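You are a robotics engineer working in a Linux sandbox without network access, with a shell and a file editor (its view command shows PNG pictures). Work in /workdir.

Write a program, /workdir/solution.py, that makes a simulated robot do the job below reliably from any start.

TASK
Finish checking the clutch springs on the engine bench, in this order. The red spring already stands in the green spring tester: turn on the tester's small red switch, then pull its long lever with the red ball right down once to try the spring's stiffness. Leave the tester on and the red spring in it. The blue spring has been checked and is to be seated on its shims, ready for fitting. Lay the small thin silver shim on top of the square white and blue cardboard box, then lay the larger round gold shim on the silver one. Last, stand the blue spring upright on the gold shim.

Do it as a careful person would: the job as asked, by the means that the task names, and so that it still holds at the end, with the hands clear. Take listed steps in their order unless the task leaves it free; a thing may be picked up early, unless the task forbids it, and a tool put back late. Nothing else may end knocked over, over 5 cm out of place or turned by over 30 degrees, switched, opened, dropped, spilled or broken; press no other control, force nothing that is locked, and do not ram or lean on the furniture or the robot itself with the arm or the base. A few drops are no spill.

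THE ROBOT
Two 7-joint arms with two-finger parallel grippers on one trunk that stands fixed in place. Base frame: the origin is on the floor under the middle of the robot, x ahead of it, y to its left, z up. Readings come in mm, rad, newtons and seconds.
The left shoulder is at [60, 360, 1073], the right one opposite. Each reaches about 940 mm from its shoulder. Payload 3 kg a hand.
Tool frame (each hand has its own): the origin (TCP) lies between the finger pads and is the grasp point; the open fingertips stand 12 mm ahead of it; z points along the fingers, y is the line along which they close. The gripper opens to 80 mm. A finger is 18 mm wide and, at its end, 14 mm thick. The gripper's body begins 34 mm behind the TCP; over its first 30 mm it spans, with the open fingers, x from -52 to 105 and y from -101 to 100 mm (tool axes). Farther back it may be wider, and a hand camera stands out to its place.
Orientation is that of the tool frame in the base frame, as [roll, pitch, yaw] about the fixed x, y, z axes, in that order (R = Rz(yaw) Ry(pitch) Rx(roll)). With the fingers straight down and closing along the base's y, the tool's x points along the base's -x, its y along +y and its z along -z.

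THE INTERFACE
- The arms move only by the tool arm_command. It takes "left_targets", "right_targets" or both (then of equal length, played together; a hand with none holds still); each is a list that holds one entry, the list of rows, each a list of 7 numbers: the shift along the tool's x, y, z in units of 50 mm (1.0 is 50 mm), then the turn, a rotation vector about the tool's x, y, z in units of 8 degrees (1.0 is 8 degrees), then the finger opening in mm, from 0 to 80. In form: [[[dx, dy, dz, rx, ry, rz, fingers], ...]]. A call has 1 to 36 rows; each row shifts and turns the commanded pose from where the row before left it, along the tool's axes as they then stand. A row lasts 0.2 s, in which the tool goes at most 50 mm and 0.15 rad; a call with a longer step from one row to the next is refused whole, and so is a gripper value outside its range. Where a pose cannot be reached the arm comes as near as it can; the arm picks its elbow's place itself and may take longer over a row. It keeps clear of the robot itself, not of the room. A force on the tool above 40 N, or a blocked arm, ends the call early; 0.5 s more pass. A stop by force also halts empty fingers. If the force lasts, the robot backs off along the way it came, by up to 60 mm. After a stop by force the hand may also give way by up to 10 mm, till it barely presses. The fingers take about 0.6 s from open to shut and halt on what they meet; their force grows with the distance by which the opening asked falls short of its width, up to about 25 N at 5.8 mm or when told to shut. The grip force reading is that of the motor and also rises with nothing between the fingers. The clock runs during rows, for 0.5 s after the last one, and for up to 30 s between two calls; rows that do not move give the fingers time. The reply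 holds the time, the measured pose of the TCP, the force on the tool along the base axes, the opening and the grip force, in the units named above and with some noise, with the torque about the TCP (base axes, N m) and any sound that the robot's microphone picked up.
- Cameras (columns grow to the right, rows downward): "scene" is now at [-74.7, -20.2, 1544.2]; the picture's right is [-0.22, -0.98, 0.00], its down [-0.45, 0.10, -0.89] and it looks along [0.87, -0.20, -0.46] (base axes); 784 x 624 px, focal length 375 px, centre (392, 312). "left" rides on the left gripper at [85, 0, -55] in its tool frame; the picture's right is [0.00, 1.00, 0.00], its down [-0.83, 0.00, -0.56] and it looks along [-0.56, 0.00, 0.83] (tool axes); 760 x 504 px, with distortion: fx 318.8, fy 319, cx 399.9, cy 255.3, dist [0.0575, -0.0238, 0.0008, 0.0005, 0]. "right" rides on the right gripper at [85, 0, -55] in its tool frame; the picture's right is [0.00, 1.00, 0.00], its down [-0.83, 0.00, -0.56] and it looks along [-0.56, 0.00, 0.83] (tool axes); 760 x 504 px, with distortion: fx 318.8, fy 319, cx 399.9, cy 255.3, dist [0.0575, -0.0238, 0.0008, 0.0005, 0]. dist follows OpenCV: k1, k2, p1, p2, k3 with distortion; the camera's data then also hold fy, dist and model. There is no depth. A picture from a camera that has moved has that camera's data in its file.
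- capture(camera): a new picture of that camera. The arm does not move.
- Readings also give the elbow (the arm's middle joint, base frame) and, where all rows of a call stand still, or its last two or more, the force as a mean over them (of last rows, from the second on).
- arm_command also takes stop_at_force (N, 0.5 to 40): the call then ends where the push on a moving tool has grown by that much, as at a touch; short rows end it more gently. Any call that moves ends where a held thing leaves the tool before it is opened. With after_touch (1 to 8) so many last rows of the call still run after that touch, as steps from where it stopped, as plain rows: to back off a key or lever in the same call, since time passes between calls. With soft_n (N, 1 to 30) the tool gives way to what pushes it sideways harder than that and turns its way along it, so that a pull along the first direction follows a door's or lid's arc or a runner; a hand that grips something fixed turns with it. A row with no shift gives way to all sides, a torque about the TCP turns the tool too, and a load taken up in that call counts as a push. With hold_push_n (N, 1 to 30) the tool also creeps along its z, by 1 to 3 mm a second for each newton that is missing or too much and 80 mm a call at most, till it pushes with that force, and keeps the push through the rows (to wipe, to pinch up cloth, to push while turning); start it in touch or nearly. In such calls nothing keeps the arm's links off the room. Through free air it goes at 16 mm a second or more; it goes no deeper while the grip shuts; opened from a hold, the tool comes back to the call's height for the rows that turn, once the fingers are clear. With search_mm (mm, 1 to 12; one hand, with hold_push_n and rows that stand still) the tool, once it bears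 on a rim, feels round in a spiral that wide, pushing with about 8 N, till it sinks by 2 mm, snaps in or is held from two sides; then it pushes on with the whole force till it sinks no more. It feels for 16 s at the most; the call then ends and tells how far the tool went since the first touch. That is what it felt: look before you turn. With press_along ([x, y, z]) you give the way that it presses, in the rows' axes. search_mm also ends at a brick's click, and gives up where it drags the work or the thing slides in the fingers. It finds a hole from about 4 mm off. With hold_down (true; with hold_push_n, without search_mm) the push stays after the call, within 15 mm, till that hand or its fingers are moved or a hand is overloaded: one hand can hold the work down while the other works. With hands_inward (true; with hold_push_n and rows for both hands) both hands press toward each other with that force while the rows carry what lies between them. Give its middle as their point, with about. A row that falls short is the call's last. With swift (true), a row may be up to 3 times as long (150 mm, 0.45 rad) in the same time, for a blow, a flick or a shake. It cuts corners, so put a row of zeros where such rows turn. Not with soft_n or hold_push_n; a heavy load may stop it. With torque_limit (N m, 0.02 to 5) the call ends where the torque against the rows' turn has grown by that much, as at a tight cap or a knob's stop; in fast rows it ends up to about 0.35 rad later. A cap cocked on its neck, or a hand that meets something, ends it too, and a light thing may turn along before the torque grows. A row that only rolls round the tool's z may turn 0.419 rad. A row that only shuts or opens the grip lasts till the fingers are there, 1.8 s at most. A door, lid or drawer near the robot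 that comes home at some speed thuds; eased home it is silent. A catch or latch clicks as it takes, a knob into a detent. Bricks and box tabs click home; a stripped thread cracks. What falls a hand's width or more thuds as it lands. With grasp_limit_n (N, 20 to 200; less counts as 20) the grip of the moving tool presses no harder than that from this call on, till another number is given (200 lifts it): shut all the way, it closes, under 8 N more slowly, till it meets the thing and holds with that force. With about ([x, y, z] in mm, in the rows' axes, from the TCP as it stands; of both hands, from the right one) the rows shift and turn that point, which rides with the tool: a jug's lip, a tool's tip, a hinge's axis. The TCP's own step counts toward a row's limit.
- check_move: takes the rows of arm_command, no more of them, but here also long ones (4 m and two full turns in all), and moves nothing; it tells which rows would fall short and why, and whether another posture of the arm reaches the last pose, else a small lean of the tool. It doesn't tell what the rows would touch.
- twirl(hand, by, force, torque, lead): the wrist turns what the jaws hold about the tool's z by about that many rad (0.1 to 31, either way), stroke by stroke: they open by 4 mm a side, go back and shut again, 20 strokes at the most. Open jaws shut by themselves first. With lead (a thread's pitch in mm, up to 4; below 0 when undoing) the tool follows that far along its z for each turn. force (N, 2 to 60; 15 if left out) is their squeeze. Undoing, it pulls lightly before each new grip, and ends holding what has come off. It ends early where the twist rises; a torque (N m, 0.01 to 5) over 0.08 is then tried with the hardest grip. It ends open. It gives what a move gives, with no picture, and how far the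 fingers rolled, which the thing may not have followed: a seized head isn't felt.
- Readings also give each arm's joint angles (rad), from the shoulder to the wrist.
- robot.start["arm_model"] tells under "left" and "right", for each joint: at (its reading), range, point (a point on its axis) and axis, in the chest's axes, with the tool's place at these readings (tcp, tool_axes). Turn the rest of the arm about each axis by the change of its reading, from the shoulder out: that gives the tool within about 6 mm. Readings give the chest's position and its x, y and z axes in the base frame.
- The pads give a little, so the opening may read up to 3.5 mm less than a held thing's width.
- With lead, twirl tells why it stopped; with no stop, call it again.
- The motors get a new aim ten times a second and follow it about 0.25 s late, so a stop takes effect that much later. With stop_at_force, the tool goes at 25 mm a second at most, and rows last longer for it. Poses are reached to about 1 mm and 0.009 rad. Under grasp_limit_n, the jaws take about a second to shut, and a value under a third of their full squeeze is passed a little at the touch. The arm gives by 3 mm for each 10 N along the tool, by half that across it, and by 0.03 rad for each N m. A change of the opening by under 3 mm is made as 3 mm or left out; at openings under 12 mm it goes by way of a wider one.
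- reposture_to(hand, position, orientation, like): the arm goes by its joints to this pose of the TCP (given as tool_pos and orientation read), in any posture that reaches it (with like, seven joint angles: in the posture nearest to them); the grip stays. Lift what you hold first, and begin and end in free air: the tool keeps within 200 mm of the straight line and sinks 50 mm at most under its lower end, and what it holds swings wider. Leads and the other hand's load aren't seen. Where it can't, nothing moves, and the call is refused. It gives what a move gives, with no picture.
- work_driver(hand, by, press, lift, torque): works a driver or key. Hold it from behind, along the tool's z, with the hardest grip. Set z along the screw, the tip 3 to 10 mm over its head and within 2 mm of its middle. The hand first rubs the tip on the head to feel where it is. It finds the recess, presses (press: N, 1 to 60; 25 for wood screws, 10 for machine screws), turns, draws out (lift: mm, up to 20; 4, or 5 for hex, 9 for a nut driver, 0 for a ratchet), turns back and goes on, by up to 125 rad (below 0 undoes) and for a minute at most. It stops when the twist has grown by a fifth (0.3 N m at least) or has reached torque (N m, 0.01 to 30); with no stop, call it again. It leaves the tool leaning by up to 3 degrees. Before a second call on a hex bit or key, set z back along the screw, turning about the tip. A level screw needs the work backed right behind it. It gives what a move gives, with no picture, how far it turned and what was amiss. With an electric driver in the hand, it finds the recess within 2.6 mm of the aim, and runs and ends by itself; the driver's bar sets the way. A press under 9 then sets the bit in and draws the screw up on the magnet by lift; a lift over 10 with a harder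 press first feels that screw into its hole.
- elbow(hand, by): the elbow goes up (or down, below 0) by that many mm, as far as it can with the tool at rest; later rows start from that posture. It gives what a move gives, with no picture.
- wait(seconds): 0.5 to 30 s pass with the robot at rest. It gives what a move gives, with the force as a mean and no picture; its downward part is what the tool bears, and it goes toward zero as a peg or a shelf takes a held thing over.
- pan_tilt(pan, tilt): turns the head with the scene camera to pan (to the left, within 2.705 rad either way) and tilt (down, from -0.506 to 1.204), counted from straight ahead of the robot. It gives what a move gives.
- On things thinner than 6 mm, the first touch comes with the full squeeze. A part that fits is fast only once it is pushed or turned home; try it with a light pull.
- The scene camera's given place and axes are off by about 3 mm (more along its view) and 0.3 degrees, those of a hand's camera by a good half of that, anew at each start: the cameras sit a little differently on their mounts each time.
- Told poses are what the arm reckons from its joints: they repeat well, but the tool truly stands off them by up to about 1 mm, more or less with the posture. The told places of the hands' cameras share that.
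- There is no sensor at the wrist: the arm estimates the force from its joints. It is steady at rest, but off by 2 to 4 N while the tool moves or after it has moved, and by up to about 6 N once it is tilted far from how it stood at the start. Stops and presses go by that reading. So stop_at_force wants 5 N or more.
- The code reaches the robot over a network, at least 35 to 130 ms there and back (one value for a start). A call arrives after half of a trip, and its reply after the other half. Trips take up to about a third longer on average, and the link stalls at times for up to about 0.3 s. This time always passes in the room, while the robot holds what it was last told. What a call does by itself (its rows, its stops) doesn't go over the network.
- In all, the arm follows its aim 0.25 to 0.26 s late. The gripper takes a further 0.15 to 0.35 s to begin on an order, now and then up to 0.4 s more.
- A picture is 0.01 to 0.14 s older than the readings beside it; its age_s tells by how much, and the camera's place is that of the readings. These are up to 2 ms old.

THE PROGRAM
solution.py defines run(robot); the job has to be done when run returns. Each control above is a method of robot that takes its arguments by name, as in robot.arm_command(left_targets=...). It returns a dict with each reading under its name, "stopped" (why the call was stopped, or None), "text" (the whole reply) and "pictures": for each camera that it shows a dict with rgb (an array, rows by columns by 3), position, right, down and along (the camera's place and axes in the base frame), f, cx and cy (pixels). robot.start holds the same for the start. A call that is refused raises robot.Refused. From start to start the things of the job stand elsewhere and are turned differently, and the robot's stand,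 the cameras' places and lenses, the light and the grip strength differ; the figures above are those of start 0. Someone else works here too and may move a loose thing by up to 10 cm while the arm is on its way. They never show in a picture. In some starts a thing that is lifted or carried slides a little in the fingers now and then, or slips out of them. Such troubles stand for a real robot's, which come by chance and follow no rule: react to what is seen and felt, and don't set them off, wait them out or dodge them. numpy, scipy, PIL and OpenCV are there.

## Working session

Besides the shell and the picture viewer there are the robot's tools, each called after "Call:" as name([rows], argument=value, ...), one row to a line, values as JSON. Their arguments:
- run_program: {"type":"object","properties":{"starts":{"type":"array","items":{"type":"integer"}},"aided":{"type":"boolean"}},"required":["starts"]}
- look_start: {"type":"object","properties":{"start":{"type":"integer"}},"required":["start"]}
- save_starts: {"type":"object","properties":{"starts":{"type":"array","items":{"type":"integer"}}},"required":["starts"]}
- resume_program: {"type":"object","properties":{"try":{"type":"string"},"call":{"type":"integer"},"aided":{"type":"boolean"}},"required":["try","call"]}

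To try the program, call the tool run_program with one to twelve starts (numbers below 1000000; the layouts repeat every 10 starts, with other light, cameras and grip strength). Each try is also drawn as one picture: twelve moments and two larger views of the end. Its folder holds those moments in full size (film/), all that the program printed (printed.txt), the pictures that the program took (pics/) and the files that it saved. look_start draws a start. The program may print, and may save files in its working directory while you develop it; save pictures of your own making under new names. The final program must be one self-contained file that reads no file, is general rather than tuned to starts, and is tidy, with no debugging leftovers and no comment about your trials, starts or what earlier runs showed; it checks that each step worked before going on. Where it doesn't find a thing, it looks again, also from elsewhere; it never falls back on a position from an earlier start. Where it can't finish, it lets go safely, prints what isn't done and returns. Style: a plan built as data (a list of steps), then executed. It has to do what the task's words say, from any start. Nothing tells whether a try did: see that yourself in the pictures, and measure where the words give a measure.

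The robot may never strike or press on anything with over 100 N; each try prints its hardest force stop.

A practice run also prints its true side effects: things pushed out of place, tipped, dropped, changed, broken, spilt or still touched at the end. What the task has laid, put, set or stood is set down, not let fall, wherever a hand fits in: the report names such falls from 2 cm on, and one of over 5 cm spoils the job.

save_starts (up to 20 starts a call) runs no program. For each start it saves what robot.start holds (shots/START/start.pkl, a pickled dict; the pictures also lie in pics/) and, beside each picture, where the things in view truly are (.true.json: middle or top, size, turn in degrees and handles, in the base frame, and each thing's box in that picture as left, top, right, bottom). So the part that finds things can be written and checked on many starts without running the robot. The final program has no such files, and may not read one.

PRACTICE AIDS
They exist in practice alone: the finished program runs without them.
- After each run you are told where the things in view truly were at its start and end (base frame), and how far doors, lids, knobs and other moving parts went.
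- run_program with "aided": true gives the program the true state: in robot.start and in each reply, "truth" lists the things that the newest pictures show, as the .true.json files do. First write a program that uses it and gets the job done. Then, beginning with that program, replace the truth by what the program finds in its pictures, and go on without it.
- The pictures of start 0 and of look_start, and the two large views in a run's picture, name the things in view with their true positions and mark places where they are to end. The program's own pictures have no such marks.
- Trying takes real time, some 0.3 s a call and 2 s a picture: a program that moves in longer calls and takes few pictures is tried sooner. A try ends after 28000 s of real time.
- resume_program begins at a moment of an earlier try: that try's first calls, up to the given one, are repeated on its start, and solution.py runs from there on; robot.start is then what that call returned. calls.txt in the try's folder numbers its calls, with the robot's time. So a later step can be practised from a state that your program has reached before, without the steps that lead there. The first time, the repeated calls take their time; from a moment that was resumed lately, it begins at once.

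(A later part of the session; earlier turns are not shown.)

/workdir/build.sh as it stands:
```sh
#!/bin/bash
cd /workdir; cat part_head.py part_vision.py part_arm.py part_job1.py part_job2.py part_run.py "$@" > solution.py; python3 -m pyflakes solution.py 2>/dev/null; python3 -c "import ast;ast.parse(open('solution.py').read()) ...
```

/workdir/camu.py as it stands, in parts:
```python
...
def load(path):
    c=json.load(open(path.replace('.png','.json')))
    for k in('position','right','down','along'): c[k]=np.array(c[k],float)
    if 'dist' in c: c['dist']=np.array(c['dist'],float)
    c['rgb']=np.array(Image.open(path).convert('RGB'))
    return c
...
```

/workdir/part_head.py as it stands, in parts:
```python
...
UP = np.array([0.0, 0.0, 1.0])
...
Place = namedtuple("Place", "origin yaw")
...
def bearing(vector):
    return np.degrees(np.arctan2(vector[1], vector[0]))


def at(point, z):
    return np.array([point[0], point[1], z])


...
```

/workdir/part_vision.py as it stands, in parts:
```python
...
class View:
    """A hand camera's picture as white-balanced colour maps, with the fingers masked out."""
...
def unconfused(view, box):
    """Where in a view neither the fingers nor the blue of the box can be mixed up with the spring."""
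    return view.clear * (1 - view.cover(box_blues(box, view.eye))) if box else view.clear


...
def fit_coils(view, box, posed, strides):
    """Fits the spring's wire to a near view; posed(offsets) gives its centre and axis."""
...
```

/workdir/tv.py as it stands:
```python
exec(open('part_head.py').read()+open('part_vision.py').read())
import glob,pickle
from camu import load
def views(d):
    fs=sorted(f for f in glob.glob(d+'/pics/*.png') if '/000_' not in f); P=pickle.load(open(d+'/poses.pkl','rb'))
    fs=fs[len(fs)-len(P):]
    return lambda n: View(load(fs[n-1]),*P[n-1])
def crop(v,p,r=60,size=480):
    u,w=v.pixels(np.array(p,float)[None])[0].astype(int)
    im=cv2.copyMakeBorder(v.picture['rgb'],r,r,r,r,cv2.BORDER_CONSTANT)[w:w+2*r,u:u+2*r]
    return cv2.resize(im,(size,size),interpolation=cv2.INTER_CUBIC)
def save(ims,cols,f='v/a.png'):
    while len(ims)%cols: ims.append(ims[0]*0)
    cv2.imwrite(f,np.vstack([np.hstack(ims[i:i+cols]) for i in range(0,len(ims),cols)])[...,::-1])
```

Call:
run_program(starts=[100,101,102,103,104,105,106,107,108,109])

```text
start 100: the program ran to its end; ended at 238 s after 136 calls; force stops 0; side effects: none; picture: runs/042_start100/film.png
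truly, at the start (base frame, mm): spring tester switch middle [718.0, -220.0, 902.0], turned to 0.0 degrees (shut 0.0, open 90.0); spring tester lever middle [822.0, -215.0, 1183.0], turned to -0.0 degrees (shut 0.0, open 80.0); 2.00 mm valve shim middle [636.0, 173.0, 881.0], turned -163.0 degrees; clutch kit box middle [691.0, -5.0, 905.0], turned 118.0 degrees; ride height shim middle [533.0, -55.0, 883.0], turned 40.0 degrees; clutch spring middle [513.0, -182.0, 892.0], turned -101.0 degrees
truly, at the end (base frame, mm): spring tester switch middle [718.0, -220.0, 902.0], turned to 90.0 degrees (shut 0.0, open 90.0); spring tester lever middle [822.0, -215.0, 1183.0], turned to -0.0 degrees (shut 0.0, open 80.0); clutch kit box middle [691.0, -5.0, 905.0], turned 118.0 degrees; ride height shim middle [690.0, -10.0, 935.0], turned -9.0 degrees; clutch spring middle [691.0, -10.0, 950.0], turned -120.0 degrees; cylinder head middle [583.0, -520.0, 925.0], turned 98.0 degrees; job card pad middle [550.0, 436.0, 884.0], turned -94.0 degrees
truly, parts that move: spring tester switch turns from 0 (shut) to 90 (open) degrees: 0 at the start, 0 to 90 on the way, 90 at the end; spring tester lever turns from 0 (shut) to 80 (open) degrees: -0 at the start, -0 to 73 on the way, -0 at the end; upper coils slides from 0 (shut) to 14 (open) mm: -0 at the start, -0 to 14 on the way, -0 at the end; spring tester ram slides from 0 (shut) to 55 (open) mm: -0 at the start, -0 to 50.2 on the way, -0 at the end; keys drawer slides from 0 (shut) to 377 (open) mm: 0 at the start, 0 to 0 on the way, 0 at the end; spanners drawer slides from 0 (shut) to 377 (open) mm: 0 at the start, 0 to 0 on the way, 0 at the end; 2.55 drawer slides from 0 (shut) to 115 (open) mm: -0 at the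 start, -0 to -0 on the way, -0 at the end; 2.25 drawer slides from 0 (shut) to 115 (open) mm: -0 at the start, -0 to -0 on the way, -0 at the end
Trying again: the blue spring is no longer where it was
Trying again: the fingers did not close squarely on the blue spring
The job is done.

start 101: the program ran to its end; ended at 244 s after 138 calls; force stops 0; side effects: none; picture: runs/042_start101/film.png
truly, at the start (base frame, mm): spring tester switch middle [718.0, -170.0, 902.0], turned to 0.0 degrees (shut 0.0, open 90.0); spring tester lever middle [822.0, -165.0, 1183.0], turned to -0.0 degrees (shut 0.0, open 80.0); 2.00 mm valve shim middle [660.0, -137.0, 881.0], turned -149.0 degrees; clutch kit box middle [685.0, 92.0, 905.0], turned -132.0 degrees; ride height shim middle [482.0, 155.0, 883.0], turned -77.0 degrees; clutch spring middle [475.0, -101.0, 892.0], turned -7.0 degrees
truly, at the end (base frame, mm): spring tester switch middle [718.0, -170.0, 902.0], turned to 90.0 degrees (shut 0.0, open 90.0); spring tester lever middle [822.0, -165.0, 1183.0], turned to -0.0 degrees (shut 0.0, open 80.0); clutch kit box middle [685.0, 92.0, 905.0], turned -132.0 degrees; ride height shim middle [688.0, 91.0, 935.0], turned -89.0 degrees; clutch spring middle [689.0, 90.0, 950.0], turned -24.0 degrees; cylinder head middle [583.0, -470.0, 925.0], turned 98.0 degrees; job card pad middle [526.0, 520.0, 884.0], turned -94.0 degrees
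truly, parts that move: spring tester switch turns from 0 (shut) to 90 (open) degrees: 0 at the start, 0 to 90 on the way, 90 at the end; spring tester lever turns from 0 (shut) to 80 (open) degrees: -0 at the start, -0 to 73.1 on the way, -0 at the end; upper coils slides from 0 (shut) to 14 (open) mm: -0 at the start, -0 to 14 on the way, -0 at the end; spring tester ram slides from 0 (shut) to 55 (open) mm: -0 at the start, -0 to 50.2 on the way, -0 at the end; keys drawer slides from 0 (shut) to 377 (open) mm: 0 at the start, 0 to 0 on the way, 0 at the end; spanners drawer slides from 0 (shut) to 377 (open) mm: 0 at the start, 0 to 0 on the way, 0 at the end; 2.55 drawer slides from 0 (shut) to 115 (open) mm: -0 at the start, -0 to -0 on the way, -0 at the end; 2.25 drawer slides from 0 (shut) to 115 (open) mm: -0 at the start, -0 to -0 on the way, -0 at the end
Trying again: the blue spring is no longer where it was
Trying again: the fingers did not close squarely on the blue spring
The job is done.

start 102: the program ran to its end; ended at 217 s after 120 calls; force stops 0; side effects: none; picture: runs/042_start102/film.png
truly, at the start (base frame, mm): spring tester switch middle [768.0, -170.0, 902.0], turned to 0.0 degrees (shut 0.0, open 90.0); spring tester lever middle [872.0, -165.0, 1183.0], turned to -0.0 degrees (shut 0.0, open 80.0); 2.00 mm valve shim middle [642.0, 123.0, 881.0], turned 145.0 degrees; clutch kit box middle [786.0, 119.0, 905.0], turned -158.0 degrees; ride height shim middle [680.0, 421.0, 883.0], turned 107.0 degrees; clutch spring middle [530.0, -69.0, 892.0], turned -10.0 degrees
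truly, at the end (base frame, mm): spring tester switch middle [768.0, -170.0, 902.0], turned to 90.0 degrees (shut 0.0, open 90.0); spring tester lever middle [872.0, -165.0, 1183.0], turned to -0.0 degrees (shut 0.0, open 80.0); clutch kit box middle [786.0, 119.0, 905.0], turned -158.0 degrees; ride height shim middle [786.0, 120.0, 935.0], turned 83.0 degrees; clutch spring middle [785.0, 119.0, 950.0], turned -18.0 degrees; cylinder head middle [633.0, -470.0, 925.0], turned 98.0 degrees; job card pad middle [600.0, 560.0, 884.0], turned -94.0 degrees
truly, parts that move: spring tester switch turns from 0 (shut) to 90 (open) degrees: 0 at the start, 0 to 90 on the way, 90 at the end; spring tester lever turns from 0 (shut) to 80 (open) degrees: -0 at the start, -0 to 73 on the way, -0 at the end; upper coils slides from 0 (shut) to 14 (open) mm: -0 at the start, -0 to 14 on the way, -0 at the end; spring tester ram slides from 0 (shut) to 55 (open) mm: -0 at the start, -0 to 50.2 on the way, -0 at the end; keys drawer slides from 0 (shut) to 377 (open) mm: 0 at the start, 0 to 0 on the way, 0 at the end; spanners drawer slides from 0 (shut) to 377 (open) mm: 0 at the start, 0 to 0 on the way, 0 at the end; 2.55 drawer slides from 0 (shut) to 115 (open) mm: -0 at the start, -0 to -0 on the way, -0 at the end; 2.25 drawer slides from 0 (shut) to 115 (open) mm: -0 at the start, -0 to -0 on the way, -0 at the end
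The job is done.

start 103: the program ran to its end; ended at 216 s after 120 calls; force stops 0; side effects: none; picture: runs/042_start103/film.png
truly, at the start (base frame, mm): spring tester switch middle [718.0, -170.0, 902.0], turned to 0.0 degrees (shut 0.0, open 90.0); spring tester lever middle [822.0, -165.0, 1183.0], turned to -0.0 degrees (shut 0.0, open 80.0); 2.00 mm valve shim middle [605.0, 195.0, 881.0], turned 164.0 degrees; clutch kit box middle [752.0, 109.0, 905.0], turned 20.0 degrees; ride height shim middle [646.0, 377.0, 883.0], turned 118.0 degrees; clutch spring middle [587.0, -89.0, 892.0], turned 43.0 degrees
truly, at the end (base frame, mm): spring tester switch middle [718.0, -170.0, 902.0], turned to 90.0 degrees (shut 0.0, open 90.0); spring tester lever middle [822.0, -165.0, 1183.0], turned to -0.0 degrees (shut 0.0, open 80.0); clutch kit box middle [752.0, 109.0, 905.0], turned 20.0 degrees; ride height shim middle [749.0, 112.0, 935.0], turned 97.0 degrees; clutch spring middle [750.0, 113.0, 950.0], turned 71.0 degrees; cylinder head middle [583.0, -470.0, 925.0], turned 98.0 degrees; job card pad middle [550.0, 576.0, 884.0], turned -94.0 degrees
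truly, parts that move: spring tester switch turns from 0 (shut) to 90 (open) degrees: 0 at the start, 0 to 90 on the way, 90 at the end; spring tester lever turns from 0 (shut) to 80 (open) degrees: -0 at the start, -0 to 73.1 on the way, -0 at the end; upper coils slides from 0 (shut) to 14 (open) mm: -0 at the start, -0 to 14 on the way, -0 at the end; spring tester ram slides from 0 (shut) to 55 (open) mm: -0 at the start, -0 to 50.3 on the way, -0 at the end; keys drawer slides from 0 (shut) to 377 (open) mm: 0 at the start, 0 to 0 on the way, 0 at the end; spanners drawer slides from 0 (shut) to 377 (open) mm: 0 at the start, 0 to 0 on the way, 0 at the end; 2.55 drawer slides from 0 (shut) to 115 (open) mm: -0 at the start, -0 to -0 on the way, -0 at the end; 2.25 drawer slides from 0 (shut) to 115 (open) mm: -0 at the start, -0 to -0 on the way, -0 at the end
The job is done.

start 104: the program ran to its end; ended at 260 s after 138 calls; force stops 0; side effects: none; picture: runs/042_start104/film.png
truly, at the start (base frame, mm): spring tester switch middle [718.0, -170.0, 902.0], turned to 0.0 degrees (shut 0.0, open 90.0); spring tester lever middle [822.0, -165.0, 1183.0], turned to -0.0 degrees (shut 0.0, open 80.0); 2.00 mm valve shim middle [613.0, 188.0, 881.0], turned 22.0 degrees; clutch kit box middle [795.0, 71.0, 905.0], turned 104.0 degrees; ride height shim middle [484.0, 99.0, 883.0], turned 21.0 degrees; clutch spring middle [685.0, -94.0, 892.0], turned 55.0 degrees
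truly, at the end (base frame, mm): spring tester switch middle [718.0, -170.0, 902.0], turned to 90.0 degrees (shut 0.0, open 90.0); spring tester lever middle [822.0, -165.0, 1183.0], turned to -0.0 degrees (shut 0.0, open 80.0); clutch kit box middle [795.0, 71.0, 905.0], turned 104.0 degrees; ride height shim middle [794.0, 70.0, 935.0], turned 15.0 degrees; clutch spring middle [794.0, 70.0, 950.0], turned 67.0 degrees; cylinder head middle [583.0, -470.0, 925.0], turned 98.0 degrees; job card pad middle [550.0, 479.0, 884.0], turned -94.0 degrees
truly, parts that move: spring tester switch turns from 0 (shut) to 90 (open) degrees: 0 at the start, 0 to 90 on the way, 90 at the end; spring tester lever turns from 0 (shut) to 80 (open) degrees: -0 at the start, -0 to 73 on the way, -0 at the end; upper coils slides from 0 (shut) to 14 (open) mm: -0 at the start, -0 to 14 on the way, -0 at the end; spring tester ram slides from 0 (shut) to 55 (open) mm: -0 at the start, -0 to 50.2 on the way, -0 at the end; keys drawer slides from 0 (shut) to 377 (open) mm: 0 at the start, 0 to 0 on the way, 0 at the end; spanners drawer slides from 0 (shut) to 377 (open) mm: 0 at the start, 0 to 0 on the way, 0 at the end; 2.55 drawer slides from 0 (shut) to 115 (open) mm: -0 at the start, -0 to -0 on the way, -0 at the end; 2.25 drawer slides from 0 (shut) to 115 (open) mm: -0 at the start, -0 to -0 on the way, -0 at the end
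Trying again: the fingers did not close squarely on the blue spring
Trying again: the fingers did not close squarely on the blue spring
The job is done.

start 105: the program ran to its end; ended at 243 s after 137 calls; force stops 0; side effects: none; picture: runs/042_start105/film.png
truly, at the start (base frame, mm): spring tester switch middle [718.0, -120.0, 902.0], turned to 0.0 degrees (shut 0.0, open 90.0); spring tester lever middle [822.0, -115.0, 1183.0], turned to -0.0 degrees (shut 0.0, open 80.0); 2.00 mm valve shim middle [598.0, 126.0, 881.0], turned 13.0 degrees; clutch kit box middle [792.0, 260.0, 905.0], turned -82.0 degrees; ride height shim middle [640.0, 467.0, 883.0], turned -171.0 degrees; clutch spring middle [509.0, 53.0, 892.0], turned -9.0 degrees
truly, at the end (base frame, mm): spring tester switch middle [718.0, -120.0, 902.0], turned to 90.0 degrees (shut 0.0, open 90.0); spring tester lever middle [822.0, -115.0, 1183.0], turned to -0.0 degrees (shut 0.0, open 80.0); clutch kit box middle [792.0, 260.0, 905.0], turned -82.0 degrees; ride height shim middle [793.0, 256.0, 935.0], turned 177.0 degrees; clutch spring middle [792.0, 256.0, 950.0], turned -8.0 degrees; cylinder head middle [583.0, -420.0, 925.0], turned 98.0 degrees
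truly, parts that move: spring tester switch turns from 0 (shut) to 90 (open) degrees: 0 at the start, 0 to 90 on the way, 90 at the end; spring tester lever turns from 0 (shut) to 80 (open) degrees: -0 at the start, -0 to 73 on the way, -0 at the end; upper coils slides from 0 (shut) to 14 (open) mm: -0 at the start, -0 to 14 on the way, -0 at the end; spring tester ram slides from 0 (shut) to 55 (open) mm: -0 at the start, -0 to 50.2 on the way, -0 at the end; keys drawer slides from 0 (shut) to 377 (open) mm: 0 at the start, 0 to 0 on the way, 0 at the end; spanners drawer slides from 0 (shut) to 377 (open) mm: 0 at the start, 0 to 0 on the way, 0 at the end; 2.55 drawer slides from 0 (shut) to 115 (open) mm: -0 at the start, -0 to -0 on the way, -0 at the end; 2.25 drawer slides from 0 (shut) to 115 (open) mm: -0 at the start, -0 to -0 on the way, -0 at the end
Trying again: the gold shim is no longer where it was
Trying again: the fingers did not close squarely on the gold shim
The job is done.

start 106: the program ran to its end; ended at 236 s after 128 calls; force stops 0; side effects: none; picture: runs/042_start106/film.png
truly, at the start (base frame, mm): spring tester switch middle [768.0, -120.0, 902.0], turned to 0.0 degrees (shut 0.0, open 90.0); spring tester lever middle [872.0, -115.0, 1183.0], turned to -0.0 degrees (shut 0.0, open 80.0); 2.00 mm valve shim middle [540.0, 45.0, 881.0], turned 93.0 degrees; clutch kit box middle [730.0, 227.0, 905.0], turned 25.0 degrees; ride height shim middle [589.0, 257.0, 883.0], turned -118.0 degrees; clutch spring middle [598.0, -11.0, 892.0], turned -168.0 degrees
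truly, at the end (base frame, mm): spring tester switch middle [768.0, -120.0, 902.0], turned to 90.0 degrees (shut 0.0, open 90.0); spring tester lever middle [872.0, -115.0, 1183.0], turned to -0.0 degrees (shut 0.0, open 80.0); clutch kit box middle [730.0, 227.0, 905.0], turned 25.0 degrees; ride height shim middle [730.0, 225.0, 935.0], turned -132.0 degrees; clutch spring middle [732.0, 225.0, 950.0], turned 168.0 degrees; cylinder head middle [633.0, -420.0, 925.0], turned 98.0 degrees; job card pad middle [600.0, 526.0, 884.0], turned -94.0 degrees
truly, parts that move: spring tester switch turns from 0 (shut) to 90 (open) degrees: 0 at the start, 0 to 90 on the way, 90 at the end; spring tester lever turns from 0 (shut) to 80 (open) degrees: -0 at the start, -0 to 73 on the way, -0 at the end; upper coils slides from 0 (shut) to 14 (open) mm: -0 at the start, -0 to 14 on the way, -0 at the end; spring tester ram slides from 0 (shut) to 55 (open) mm: -0 at the start, -0 to 50.2 on the way, -0 at the end; keys drawer slides from 0 (shut) to 377 (open) mm: 0 at the start, 0 to 0 on the way, 0 at the end; spanners drawer slides from 0 (shut) to 377 (open) mm: 0 at the start, 0 to 0 on the way, 0 at the end; 2.55 drawer slides from 0 (shut) to 115 (open) mm: -0 at the start, -0 to -0 on the way, -0 at the end; 2.25 drawer slides from 0 (shut) to 115 (open) mm: -0 at the start, -0 to -0 on the way, -0 at the end
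Trying again: the fingers did not close squarely on the blue spring
The job is done.

start 107: the program ran to its end; ended at 265 s after 141 calls; force stops 0; side effects: none; picture: runs/042_start107/film.png
truly, at the start (base frame, mm): spring tester switch middle [768.0, -170.0, 902.0], turned to 0.0 degrees (shut 0.0, open 90.0); spring tester lever middle [872.0, -165.0, 1183.0], turned to -0.0 degrees (shut 0.0, open 80.0); 2.00 mm valve shim middle [692.0, 130.0, 881.0], turned -15.0 degrees; clutch kit box middle [850.0, 256.0, 905.0], turned 97.0 degrees; ride height shim middle [718.0, 194.0, 883.0], turned 10.0 degrees; clutch spring middle [620.0, -95.0, 892.0], turned -139.0 degrees
truly, at the end (base frame, mm): spring tester switch middle [768.0, -170.0, 902.0], turned to 90.0 degrees (shut 0.0, open 90.0); spring tester lever middle [872.0, -165.0, 1183.0], turned to -0.0 degrees (shut 0.0, open 80.0); clutch kit box middle [850.0, 256.0, 905.0], turned 97.0 degrees; ride height shim middle [849.0, 255.0, 935.0], turned 1.0 degrees; clutch spring middle [850.0, 255.0, 950.0], turned 172.0 degrees; cylinder head middle [633.0, -470.0, 925.0], turned 98.0 degrees
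truly, parts that move: spring tester switch turns from 0 (shut) to 90 (open) degrees: 0 at the start, 0 to 90 on the way, 90 at the end; spring tester lever turns from 0 (shut) to 80 (open) degrees: -0 at the start, -0 to 73.1 on the way, -0 at the end; upper coils slides from 0 (shut) to 14 (open) mm: -0 at the start, -0 to 14 on the way, -0 at the end; spring tester ram slides from 0 (shut) to 55 (open) mm: -0 at the start, -0 to 50.2 on the way, -0 at the end; keys drawer slides from 0 (shut) to 377 (open) mm: 0 at the start, 0 to 0 on the way, 0 at the end; spanners drawer slides from 0 (shut) to 377 (open) mm: 0 at the start, 0 to 0 on the way, 0 at the end; 2.55 drawer slides from 0 (shut) to 115 (open) mm: -0 at the start, -0 to -0 on the way, -0 at the end; 2.25 drawer slides from 0 (shut) to 115 (open) mm: -0 at the start, -0 to -0 on the way, -0 at the end
Trying again: stopped in row 4 (left hand): the held thing left the tool; the commanded pose is now the measured one
Trying again: the fingers did not close squarely on the blue spring
The job is done.

start 108: the program ran to its end; ended at 221 s after 120 calls; force stops 0; side effects: none; picture: runs/042_start108/film.png
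truly, at the start (base frame, mm): spring tester switch middle [718.0, -220.0, 902.0], turned to 0.0 degrees (shut 0.0, open 90.0); spring tester lever middle [822.0, -215.0, 1183.0], turned to -0.0 degrees (shut 0.0, open 80.0); 2.00 mm valve shim middle [588.0, 105.0, 881.0], turned -72.0 degrees; clutch kit box middle [781.0, 56.0, 905.0], turned 24.0 degrees; ride height shim middle [658.0, 229.0, 883.0], turned 92.0 degrees; clutch spring middle [654.0, -162.0, 892.0], turned 131.0 degrees
truly, at the end (base frame, mm): spring tester switch middle [718.0, -220.0, 902.0], turned to 90.0 degrees (shut 0.0, open 90.0); spring tester lever middle [822.0, -215.0, 1183.0], turned to -0.0 degrees (shut 0.0, open 80.0); clutch kit box middle [781.0, 56.0, 905.0], turned 24.0 degrees; ride height shim middle [781.0, 52.0, 935.0], turned 81.0 degrees; clutch spring middle [782.0, 52.0, 950.0], turned 157.0 degrees; job card pad middle [506.0, 470.0, 884.0], turned -94.0 degrees; cylinder head middle [583.0, -519.0, 925.0], turned 98.0 degrees
truly, parts that move: spring tester switch turns from 0 (shut) to 90 (open) degrees: 0 at the start, 0 to 90 on the way, 90 at the end; spring tester lever turns from 0 (shut) to 80 (open) degrees: -0 at the start, -0 to 73.1 on the way, -0 at the end; upper coils slides from 0 (shut) to 14 (open) mm: -0 at the start, -0 to 14 on the way, -0 at the end; spring tester ram slides from 0 (shut) to 55 (open) mm: -0 at the start, -0 to 50.2 on the way, -0 at the end; keys drawer slides from 0 (shut) to 377 (open) mm: 0 at the start, 0 to 0 on the way, 0 at the end; spanners drawer slides from 0 (shut) to 377 (open) mm: 0 at the start, 0 to 0 on the way, 0 at the end; 2.55 drawer slides from 0 (shut) to 115 (open) mm: -0 at the start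, -0 to -0 on the way, -0 at the end; 2.25 drawer slides from 0 (shut) to 115 (open) mm: -0 at the start, -0 to -0 on the way, -0 at the end
The job is done.

start 109: the program ran to its end; ended at 433 s after 234 calls; force stops 0; side effects: none; picture: runs/042_start109/film.png
truly, at the start (base frame, mm): spring tester switch middle [718.0, -120.0, 902.0], turned to 0.0 degrees (shut 0.0, open 90.0); spring tester lever middle [822.0, -115.0, 1183.0], turned to -0.0 degrees (shut 0.0, open 80.0); 2.00 mm valve shim middle [519.0, 94.0, 881.0], turned 21.0 degrees; clutch kit box middle [752.0, 304.0, 905.0], turned -132.0 degrees; ride height shim middle [622.0, 76.0, 883.0], turned 24.0 degrees; clutch spring middle [645.0, -43.0, 892.0], turned 32.0 degrees
truly, at the end (base frame, mm): spring tester switch middle [718.0, -120.0, 902.0], turned to 90.0 degrees (shut 0.0, open 90.0); spring tester lever middle [822.0, -115.0, 1183.0], turned to -0.0 degrees (shut 0.0, open 80.0); clutch kit box middle [752.0, 304.0, 905.0], turned -132.0 degrees; ride height shim middle [754.0, 302.0, 935.0], turned 61.0 degrees; clutch spring middle [749.0, 300.0, 950.0], turned 85.0 degrees; cylinder head middle [583.0, -420.0, 925.0], turned 98.0 degrees; job card pad middle [550.0, 601.0, 884.0], turned -94.0 degrees
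truly, parts that move: spring tester switch turns from 0 (shut) to 90 (open) degrees: 0 at the start, 0 to 90 on the way, 90 at the end; spring tester lever turns from 0 (shut) to 80 (open) degrees: -0 at the start, -0 to 73 on the way, -0 at the end; upper coils slides from 0 (shut) to 14 (open) mm: -0 at the start, -0 to 14 on the way, -0 at the end; spring tester ram slides from 0 (shut) to 55 (open) mm: -0 at the start, -0 to 50.2 on the way, -0 at the end; keys drawer slides from 0 (shut) to 377 (open) mm: 0 at the start, 0 to 0 on the way, 0 at the end; spanners drawer slides from 0 (shut) to 377 (open) mm: 0 at the start, 0 to 0 on the way, 0 at the end; 2.55 drawer slides from 0 (shut) to 115 (open) mm: -0 at the start, -0 to -0 on the way, -0 at the end; 2.25 drawer slides from 0 (shut) to 115 (open) mm: -0 at the start, -0 to -0 on the way, -0 at the end
Trying again: the blue spring is no longer where it was
Trying again: what the blue spring is to rest on was not in its place
Trying again: what the blue spring is to rest on was not in its place
The job is done.
```

View /workdir/runs/042_start109/film.png

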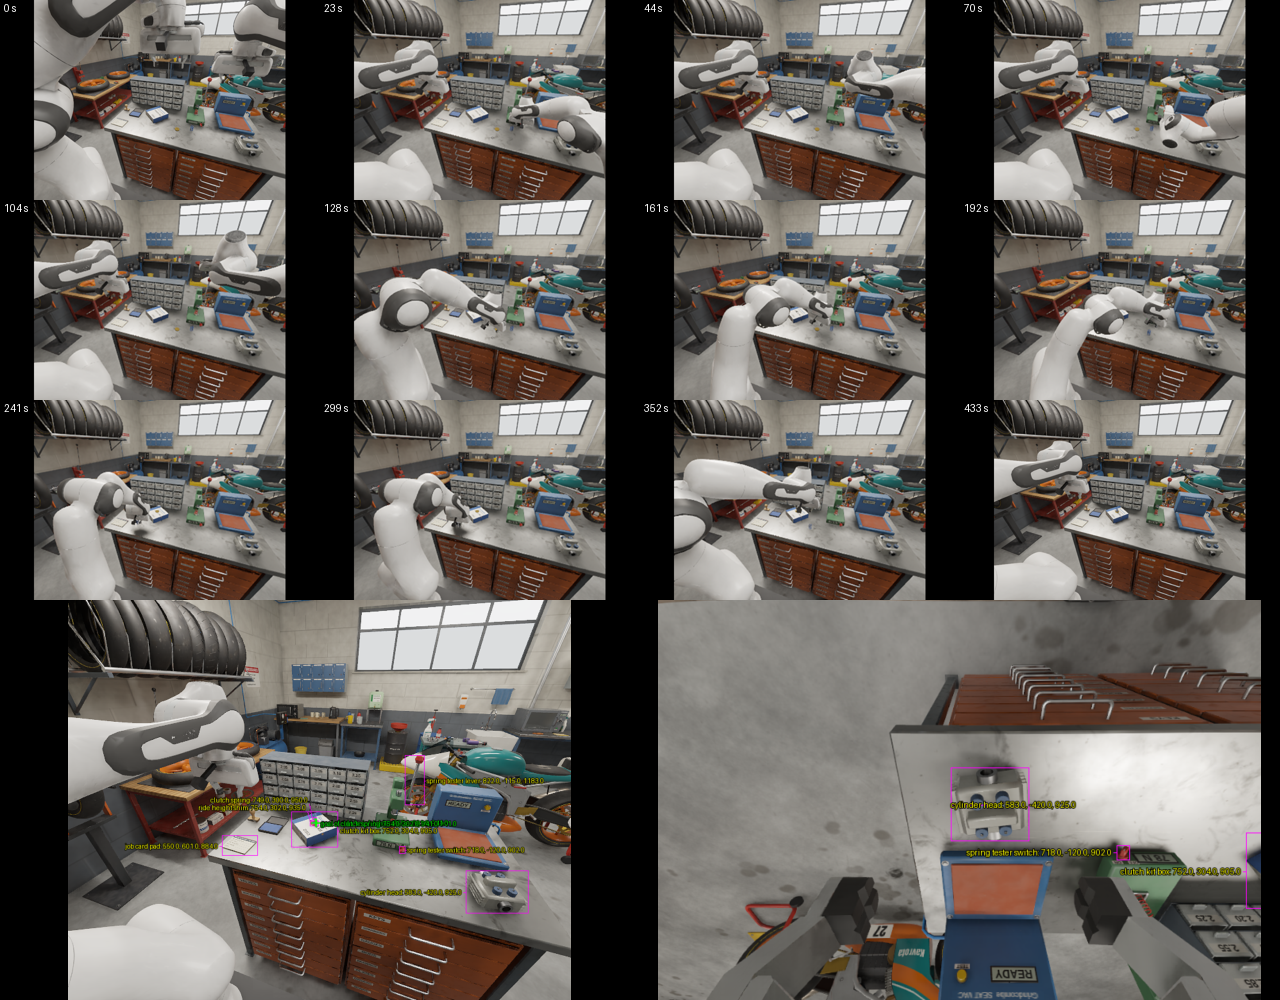

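```bash
cd /workdir; ls runs/042_start109/pics/*.png | xargs -n1 basename | tr '\n' ' '; echo; ls runs/042_start107/pics/*.png | xargs -n1 basename | tr '\n' ' '; cat mont.py; cat camu.py
```

```text
000_left.png 000_right.png 000_scene.png 005_right.png 008_right.png 010_right.png 013_right.png 023_right.png 028_right.png 063_right.png 070_left.png 072_left.png 075_left.png 078_left.png 080_left.png 090_left.png 098_left.png 100_left.png 103_left.png 112_left.png 120_left.png 122_left.png 125_left.png 128_left.png 130_left.png 132_left.png 140_left.png 143_left.png 148_left.png 161_left.png 164_left.png 166_left.png 168_left.png 170_left.png 178_left.png 186_left.png 189_left.png 191_left.png 199_left.png 205_left.png 210_left.png 223_left.png 225_left.png 227_left.png 229_left.png 231_left.png 239_left.png 246_left.png 250_left.png 252_left.png 259_left.png 261_left.png 269_left.png 
000_left.png 000_right.png 000_scene.png 005_right.png 007_right.png 010_right.png 012_right.png 023_right.png 028_right.png 065_right.png 072_left.png 074_left.png 077_left.png 080_left.png 082_left.png 092_left.png 100_left.png 102_left.png 105_left.png 114_left.png 122_left.png 124_left.png 127_left.png 137_left.png 139_left.png 147_left.png 150_left.png 157_left.png 160_left.png 167_left.png import sys
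from PIL import Image, ImageDraw
out=sys.argv[1]; cols=int(sys.argv[2]); sc=float(sys.argv[3]); fs=sys.argv[4:]
ims=[Image.open(f).convert('RGB') for f in fs]
w=int(max(i.width for i in ims)*sc); h=int(max(i.height for i in ims)*sc)
W=Image.new('RGB',(w*cols,h*((len(ims)+cols-1)//cols)))
for k,(i,f) in enumerate(zip(ims,fs)):
    j=i.resize((int(i.width*sc),int(i.height*sc)),Image.LANCZOS); ImageDraw.Draw(j).text((3,3),'/'.join(f.split('/')[-3:]),fill=(255,0,255))
    W.paste(j,(w*(k%cols),h*(k//cols)))
W.save(out)
import json, numpy as np, cv2
from PIL import Image
def load(path):
    c=json.load(open(path.replace('.png','.json')))
    for k in('position','right','down','along'): c[k]=np.array(c[k],float)
    if 'dist' in c: c['dist']=np.array(c['dist'],float)
    c['rgb']=np.array(Image.open(path).convert('RGB'))
    return c
def project(c,P):
    P=np.asarray(P,float); d=P-c['position']
    z=d@c['along']; x=d@c['right']/z; y=d@c['down']/z
    if 'dist' in c:
        k1,k2,p1,p2,k3=c['dist']; r2=x*x+y*y; g=1+k1*r2+k2*r2*r2+k3*r2**3
        x,y=x*g+2*p1*x*y+p2*(r2+2*x*x), y*g+p1*(r2+2*y*y)+2*p2*x*y
    return np.stack([c['cx']+c['f']*x,c['cy']+c.get('fy',c['f'])*y],-1)
def warp(c,o,u,v,nu,nv):
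    U,V=np.meshgrid(np.arange(nu),np.arange(nv))
    P=np.array(o,float)+U[...,None]*np.array(u,float)+V[...,None]*np.array(v,float)
    uv=project(c,P).astype(np.float32)
    return cv2.remap(c['rgb'],uv[...,0],uv[...,1],cv2.INTER_CUBIC)
```

```bash
cd /workdir && d=runs/042_start109/pics; python3 mont.py v/a.png 3 0.6 $d/{122,140,143,148,161,178,186,199,205,210,259,269}_left.png
```

```text
(no output)
```

View /workdir/v/a.png

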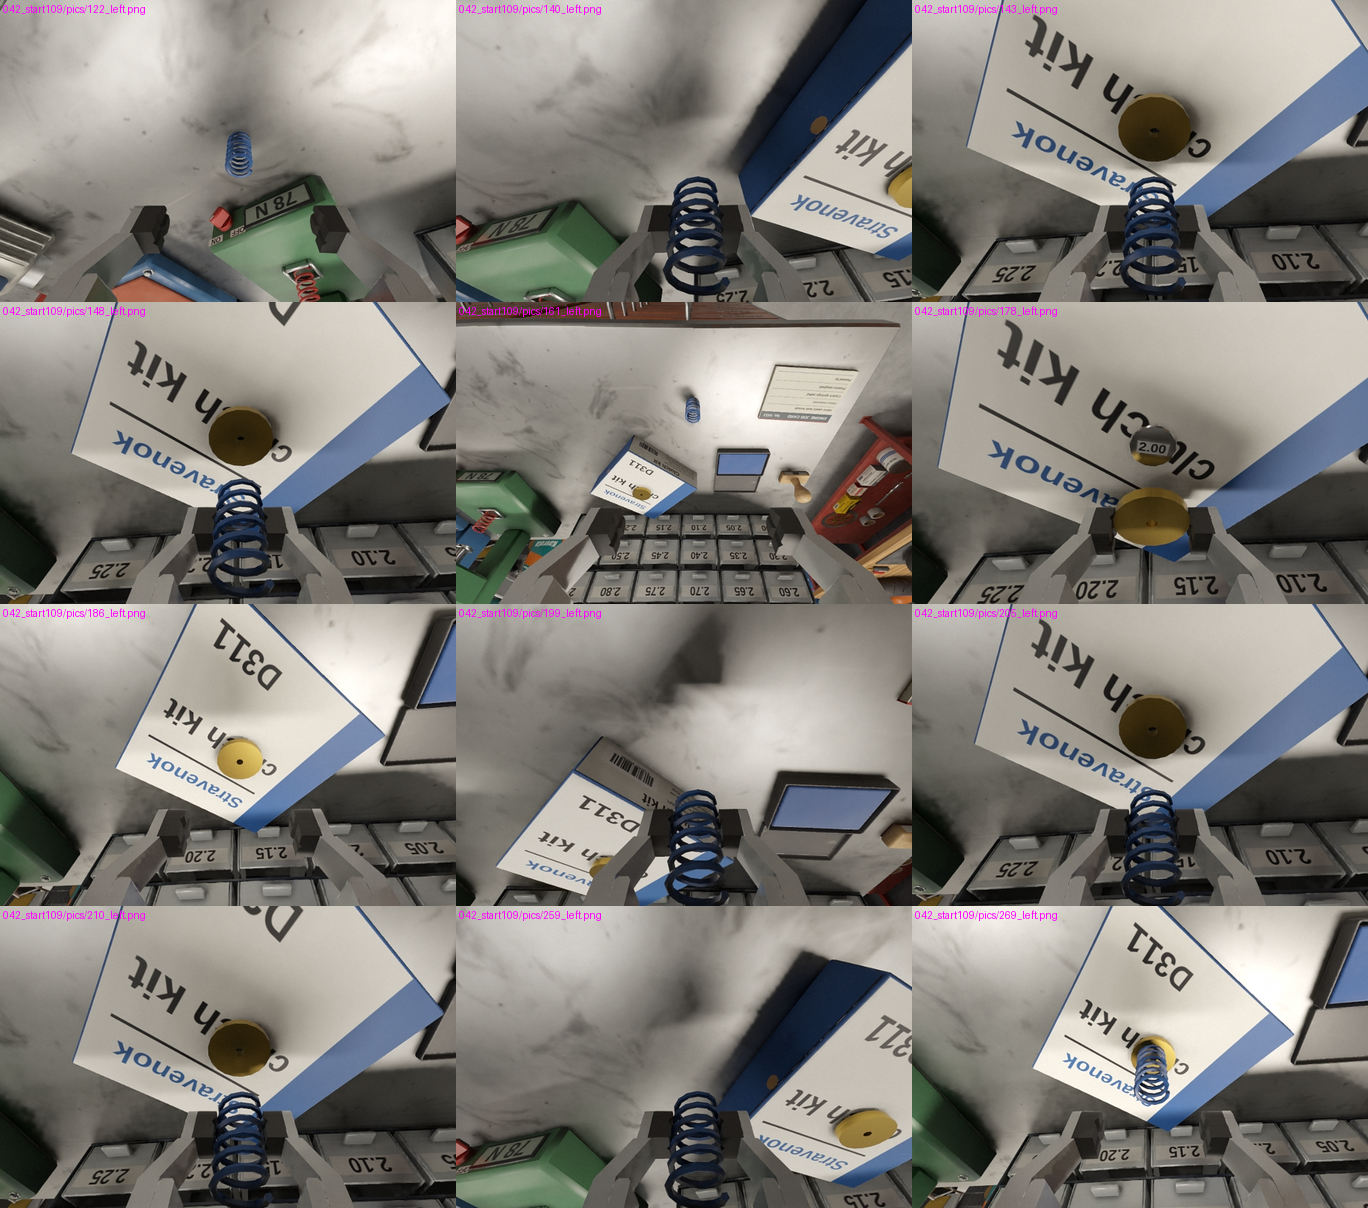

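```bash
cd /workdir && cp solution.py good_042.py && ./build.sh dbg.py && cat tr.sh
```

```text
#!/bin/bash
d=$(ls -d runs/$1* | tail -1); [ -n "$2" ] && d=runs/$1_start$2
grep -v "^find_shims\|^fit_coils\|^grip [1-9]\|^feel_down\|^measure\|^is_on\|^find_layout\|^find_things\|^inspect.*None" $d/trace.txt | sed 's/blue spring/spring/;s/ shim//;s/stopped in row/row/;s/(left hand): the held thing left the tool.*/LEFT/;s/^recognise/rec/;s/  */ /g' | cut -c1-120
```

Call:
run_program(starts=[109])

```text
start 109: the program ran to its end; ended at 224 s after 120 calls; force stops 0; side effects: none; picture: runs/043_start109/film.png
truly, at the start (base frame, mm): spring tester switch middle [718.0, -120.0, 902.0], turned to 0.0 degrees (shut 0.0, open 90.0); spring tester lever middle [822.0, -115.0, 1183.0], turned to -0.0 degrees (shut 0.0, open 80.0); 2.00 mm valve shim middle [519.0, 94.0, 881.0], turned 21.0 degrees; clutch kit box middle [752.0, 304.0, 905.0], turned -132.0 degrees; ride height shim middle [622.0, 76.0, 883.0], turned 24.0 degrees; clutch spring middle [645.0, -43.0, 892.0], turned 32.0 degrees
truly, at the end (base frame, mm): spring tester switch middle [718.0, -120.0, 902.0], turned to 90.0 degrees (shut 0.0, open 90.0); spring tester lever middle [822.0, -115.0, 1183.0], turned to -0.0 degrees (shut 0.0, open 80.0); clutch kit box middle [752.0, 304.0, 905.0], turned -132.0 degrees; ride height shim middle [755.0, 302.0, 935.0], turned 46.0 degrees; clutch spring middle [758.0, 301.0, 950.0], turned 86.0 degrees; cylinder head middle [583.0, -420.0, 925.0], turned 98.0 degrees; job card pad middle [550.0, 601.0, 884.0], turned -94.0 degrees
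truly, parts that move: spring tester switch turns from 0 (shut) to 90 (open) degrees: 0 at the start, 0 to 90 on the way, 90 at the end; spring tester lever turns from 0 (shut) to 80 (open) degrees: -0 at the start, -0 to 73 on the way, -0 at the end; upper coils slides from 0 (shut) to 14 (open) mm: -0 at the start, -0 to 14 on the way, -0 at the end; spring tester ram slides from 0 (shut) to 55 (open) mm: -0 at the start, -0 to 50.2 on the way, -0 at the end; keys drawer slides from 0 (shut) to 377 (open) mm: 0 at the start, 0 to 0 on the way, 0 at the end; spanners drawer slides from 0 (shut) to 377 (open) mm: 0 at the start, 0 to 0 on the way, 0 at the end; 2.55 drawer slides from 0 (shut) to 115 (open) mm: -0 at the start, -0 to -0 on the way, -0 at the end; 2.25 drawer slides from 0 (shut) to 115 (open) mm: -0 at the start, -0 to -0 on the way, -0 at the end
The job is done.
```

```bash
cd /workdir && cat runs/042_start109/pics/143_left.json | head -c 900; echo; sed -n 108,135p runs/042_start109/calls.txt | tr '\n' ';'; echo; cat > t_109.py <<'E'
exec(open('tv.py').read())
import json
d='runs/042_start109/pics/'
def tool_of(c):
    A=np.array([c['right'],c['down'],c['along']]).T
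    B=np.array([[0,1,0],[-0.83,0,-0.56],[-0.56,0,0.83]],float); B/=np.linalg.norm(B,axis=1,keepdims=True)
    R=A@B
    return c['position']-R@[85,0,-55],R
box=Place(np.array([752,304,880.]),-132+90)
for n in (132,140,143,148,191,199,205,210,252,259,261,269):
    c=load(d+'%03d_left.png'%n); p,R=tool_of(c)
    print(n,p.round(1),'yaw',round(bearing(-R[:,0]),1),'lean',round(np.degrees(np.arccos(-R[2,2])),1))
E
python3 t_109.py; ./tr.sh 043 109 | tail -14; grep find_layout runs/043_start109/trace.txt
```

```text
{"position": [707.8, 302.6, 1029.8], "right": [0.0878, 0.9962, -0.0022], "down": [0.8241, -0.0714, 0.5618], "along": [0.5595, -0.0511, -0.8273], "f": 318.8, "cx": 399.9, "cy": 255.3, "fy": 319.0, "dist": [0.0575, -0.0238, 0.0008, 0.0005, 0], "model": "radial", "age_s": 0.025}
108 202.2 s arm_command;109 204.8 s arm_command;110 206.8 s arm_command;111 207.8 s arm_command;112 210.4 s arm_command;113 211.9 s arm_command;114 212.0 s capture;115 215.6 s arm_command;116 215.7 s capture;117 218.7 s arm_command;118 219.5 s arm_command;119 223.9 s arm_command;120 225.5 s arm_command;121 225.7 s capture;122 228.1 s arm_command;123 229.1 s arm_command;124 233.5 s arm_command;125 236.5 s arm_command;126 237.5 s arm_command;127 240.7 s arm_command;128 245.7 s arm_command;129 247.1 s arm_command;130 248.9 s arm_command;131 251.3 s arm_command;132 251.5 s capture;133 254.4 s arm_command;134 254.6 s capture;135 257.6 s arm_command;
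132 [587.7 -24.5 955.3] yaw -36.4 lean 0.6
140 [703.6 156.3 975.6] yaw -18.5 lean nan
143 [792.6 295.  975.1] yaw -5.0 lean nan
148 [783.4 296.4 984.8] yaw -5.1 lean 0.3
191 [568.8 413.9 956. ] yaw 6.1 lean nan
199 [636.  378.3 975.9] yaw 2.8 lean 0.3
205 [792.3 297.  984. ] yaw -5.0 lean nan
210 [778.8 298.8 984.7] yaw -5.0 lean 0.4
252 [615.  134.9 955. ] yaw -21.9 lean 0.3
259 [671.2 186.9 975.7] yaw -16.7 lean nan
261 [790.3 296.9 975.5] yaw -4.9 lean 0.2
269 [ 745.5  300.2 1022.8] yaw -4.9 lean nan
rec gold view16 [623. 74. 883.] 10 -> S([623. 74. 883.] up 0.83)
grip 0 -> 38.40
find_seat gold view17 [755.5 301. 932. ] -> [756.5 301.5 932. ]
touch_down [757. 301.3 943.9 -4.8 0. 0. ] -> 1.15
rec gold view18 [756.5 301.5 932. ] 10 -> S([756.5 300.5 935. ] up 0.85)
rec spring view19 [648.2 -45. 905. ] 20 -> S([646.6 -45.5 905. ] up 0.81)
plan_grasp spring view19 -> [[646.6 -45.5 903. -34.7 0. 0. ],54.00]
rec spring view20 [646.6 -45.5 905. ] 10 -> S([646.9 -45.6 905. ] up 0.81)
grip 0 -> 24.60
see_held_spring view21 -> True
find_seat spring view22 [756.5 300.5 938. ] -> [757. 300. 938.]
see_held_spring view22 -> True
touch_down [767.2 299.6 961. -4.9 0. 0. ] -> -0.60
rec spring view23 [757. 300. 938.] 10 -> S([759.7 300.2 963. ] up 0.62)
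find_layout  -> P([ 732. -120.  880.] 2.0)
find_layout  -> P([755. 301. 880.] 229.0)
find_layout  -> P([754. 301. 880.] 229.5)/workdir/t_109.py:12: RuntimeWarning: invalid value encountered in arccos
  print(n,p.round(1),'yaw',round(bearing(-R[:,0]),1),'lean',round(np.degrees(np.arccos(-R[2,2])),1))
```

```bash
cd /workdir && cat > t_109.py <<'E'
exec(open('tv.py').read())
np.set_printoptions(precision=1, suppress=True, linewidth=200)
import json
d='runs/042_start109/pics/'
def tool_of(c):
    A=np.array([c['right'],c['down'],c['along']]).T
    B=np.array([[0,1,0],[-0.83,0,-0.56],[-0.56,0,0.83]],float); B/=np.linalg.norm(B,axis=1,keepdims=True)
    R=A@B
    return c['position']-R@[85,0,-55],R
box=Place(np.array([754,301,880.]),229.5)
ims=[]
for n in (140,143,148,199,205,210,259,261):
    c=load(d+'%03d_left.png'%n); p,tool=tool_of(c)
    v=View(c,p,tool,24.6); centre=p+[0,0,2]
    fits=[fit_coils(v, box, lambda q: (centre + at(tool @ at(q, 0), -slid), UP), [4, 1]) for slid in (-5,0,5,10,20,30)]
    print(n,'  '.join('%s %.2f'%((f.centre-centre)@tool,f.score) for f in fits))
    im=c['rgb'].copy(); k=unconfused(v,box); im=(im*(0.5+0.5*k[...,None])).astype(np.uint8)
    ims.append(cv2.resize(im[270:504,300:500],None,fx=1.7,fy=1.7))
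save(ims,4)
E
python3 t_109.py
```

```text
140 [ 4.8 -0.4 -5. ] 0.61  [ 4.2 -0.5 -0. ] 0.63  [ 3.6 -0.4  5. ] 0.73  [ 3.  -0.3 10. ] 0.62  [-0.  -0.3 20. ] 0.51  [-2.  -0.2 30. ] 0.41
143 [ 4.9 -0.6 -5. ] 0.62  [ 3.6 -0.6 -0. ] 0.62  [ 3.2 -0.4  5. ] 0.69  [ 1.9 -0.3 10. ] 0.58  [-7.1 -0.7 20. ] 0.47  [-26.2  -2.9  30.1] 0.48
148 [ 4.8 -0.4 -5. ] 0.62  [ 3.8 -0.5 -0. ] 0.62  [ 3.5 -0.2  5. ] 0.69  [ 1.9 -0.2 10. ] 0.58  [-11.    0.6  20.1] 0.43  [-28.8  -3.   30.2] 0.50
199 [-2.3 -0.4 -5. ] 0.55  [ 0.4  0.3 -0. ] 0.64  [-2.6 -0.3  5. ] 0.71  [-4.  -0.2 10. ] 0.64  [-2. -0. 20.] 0.55  [-9.6 -0.7 30.1] 0.45
205 [-2.7 -0.4 -5. ] 0.62  [ 1.1 -0.  -0. ] 0.63  [-3.8 -0.2  5. ] 0.67  [-5.5 -0.3 10. ] 0.60  [-9.3 -0.7 20. ] 0.50  [-30.6  -2.7  30.1] 0.50
210 [-2.  -0.2 -5. ] 0.59  [ 1.  0. -0.] 0.60  [-4.  -0.2  5. ] 0.66  [-5.7 -0.  10. ] 0.61  [-13.4  -0.7  20.1] 0.48  [-25.6  -1.8  30.1] 0.49
259 [-2.1 -0.6 -5. ] 0.59  [-0.  -0.2  0. ] 0.64  [-2.4 -0.4  5. ] 0.71  [-3.9 -0.5 10. ] 0.61  [-2.3 -0.3 20. ] 0.51  [-10.1  -1.1  30.1] 0.45
261 [-1.6 -0.4 -5. ] 0.60  [ 0.3 -0.1 -0. ] 0.61  [-3.8 -0.3  5. ] 0.67  [-5.3 -0.  10. ] 0.61  [-12.9  -0.9  20. ] 0.49  [-32.3  -2.8  30.1] 0.51
```

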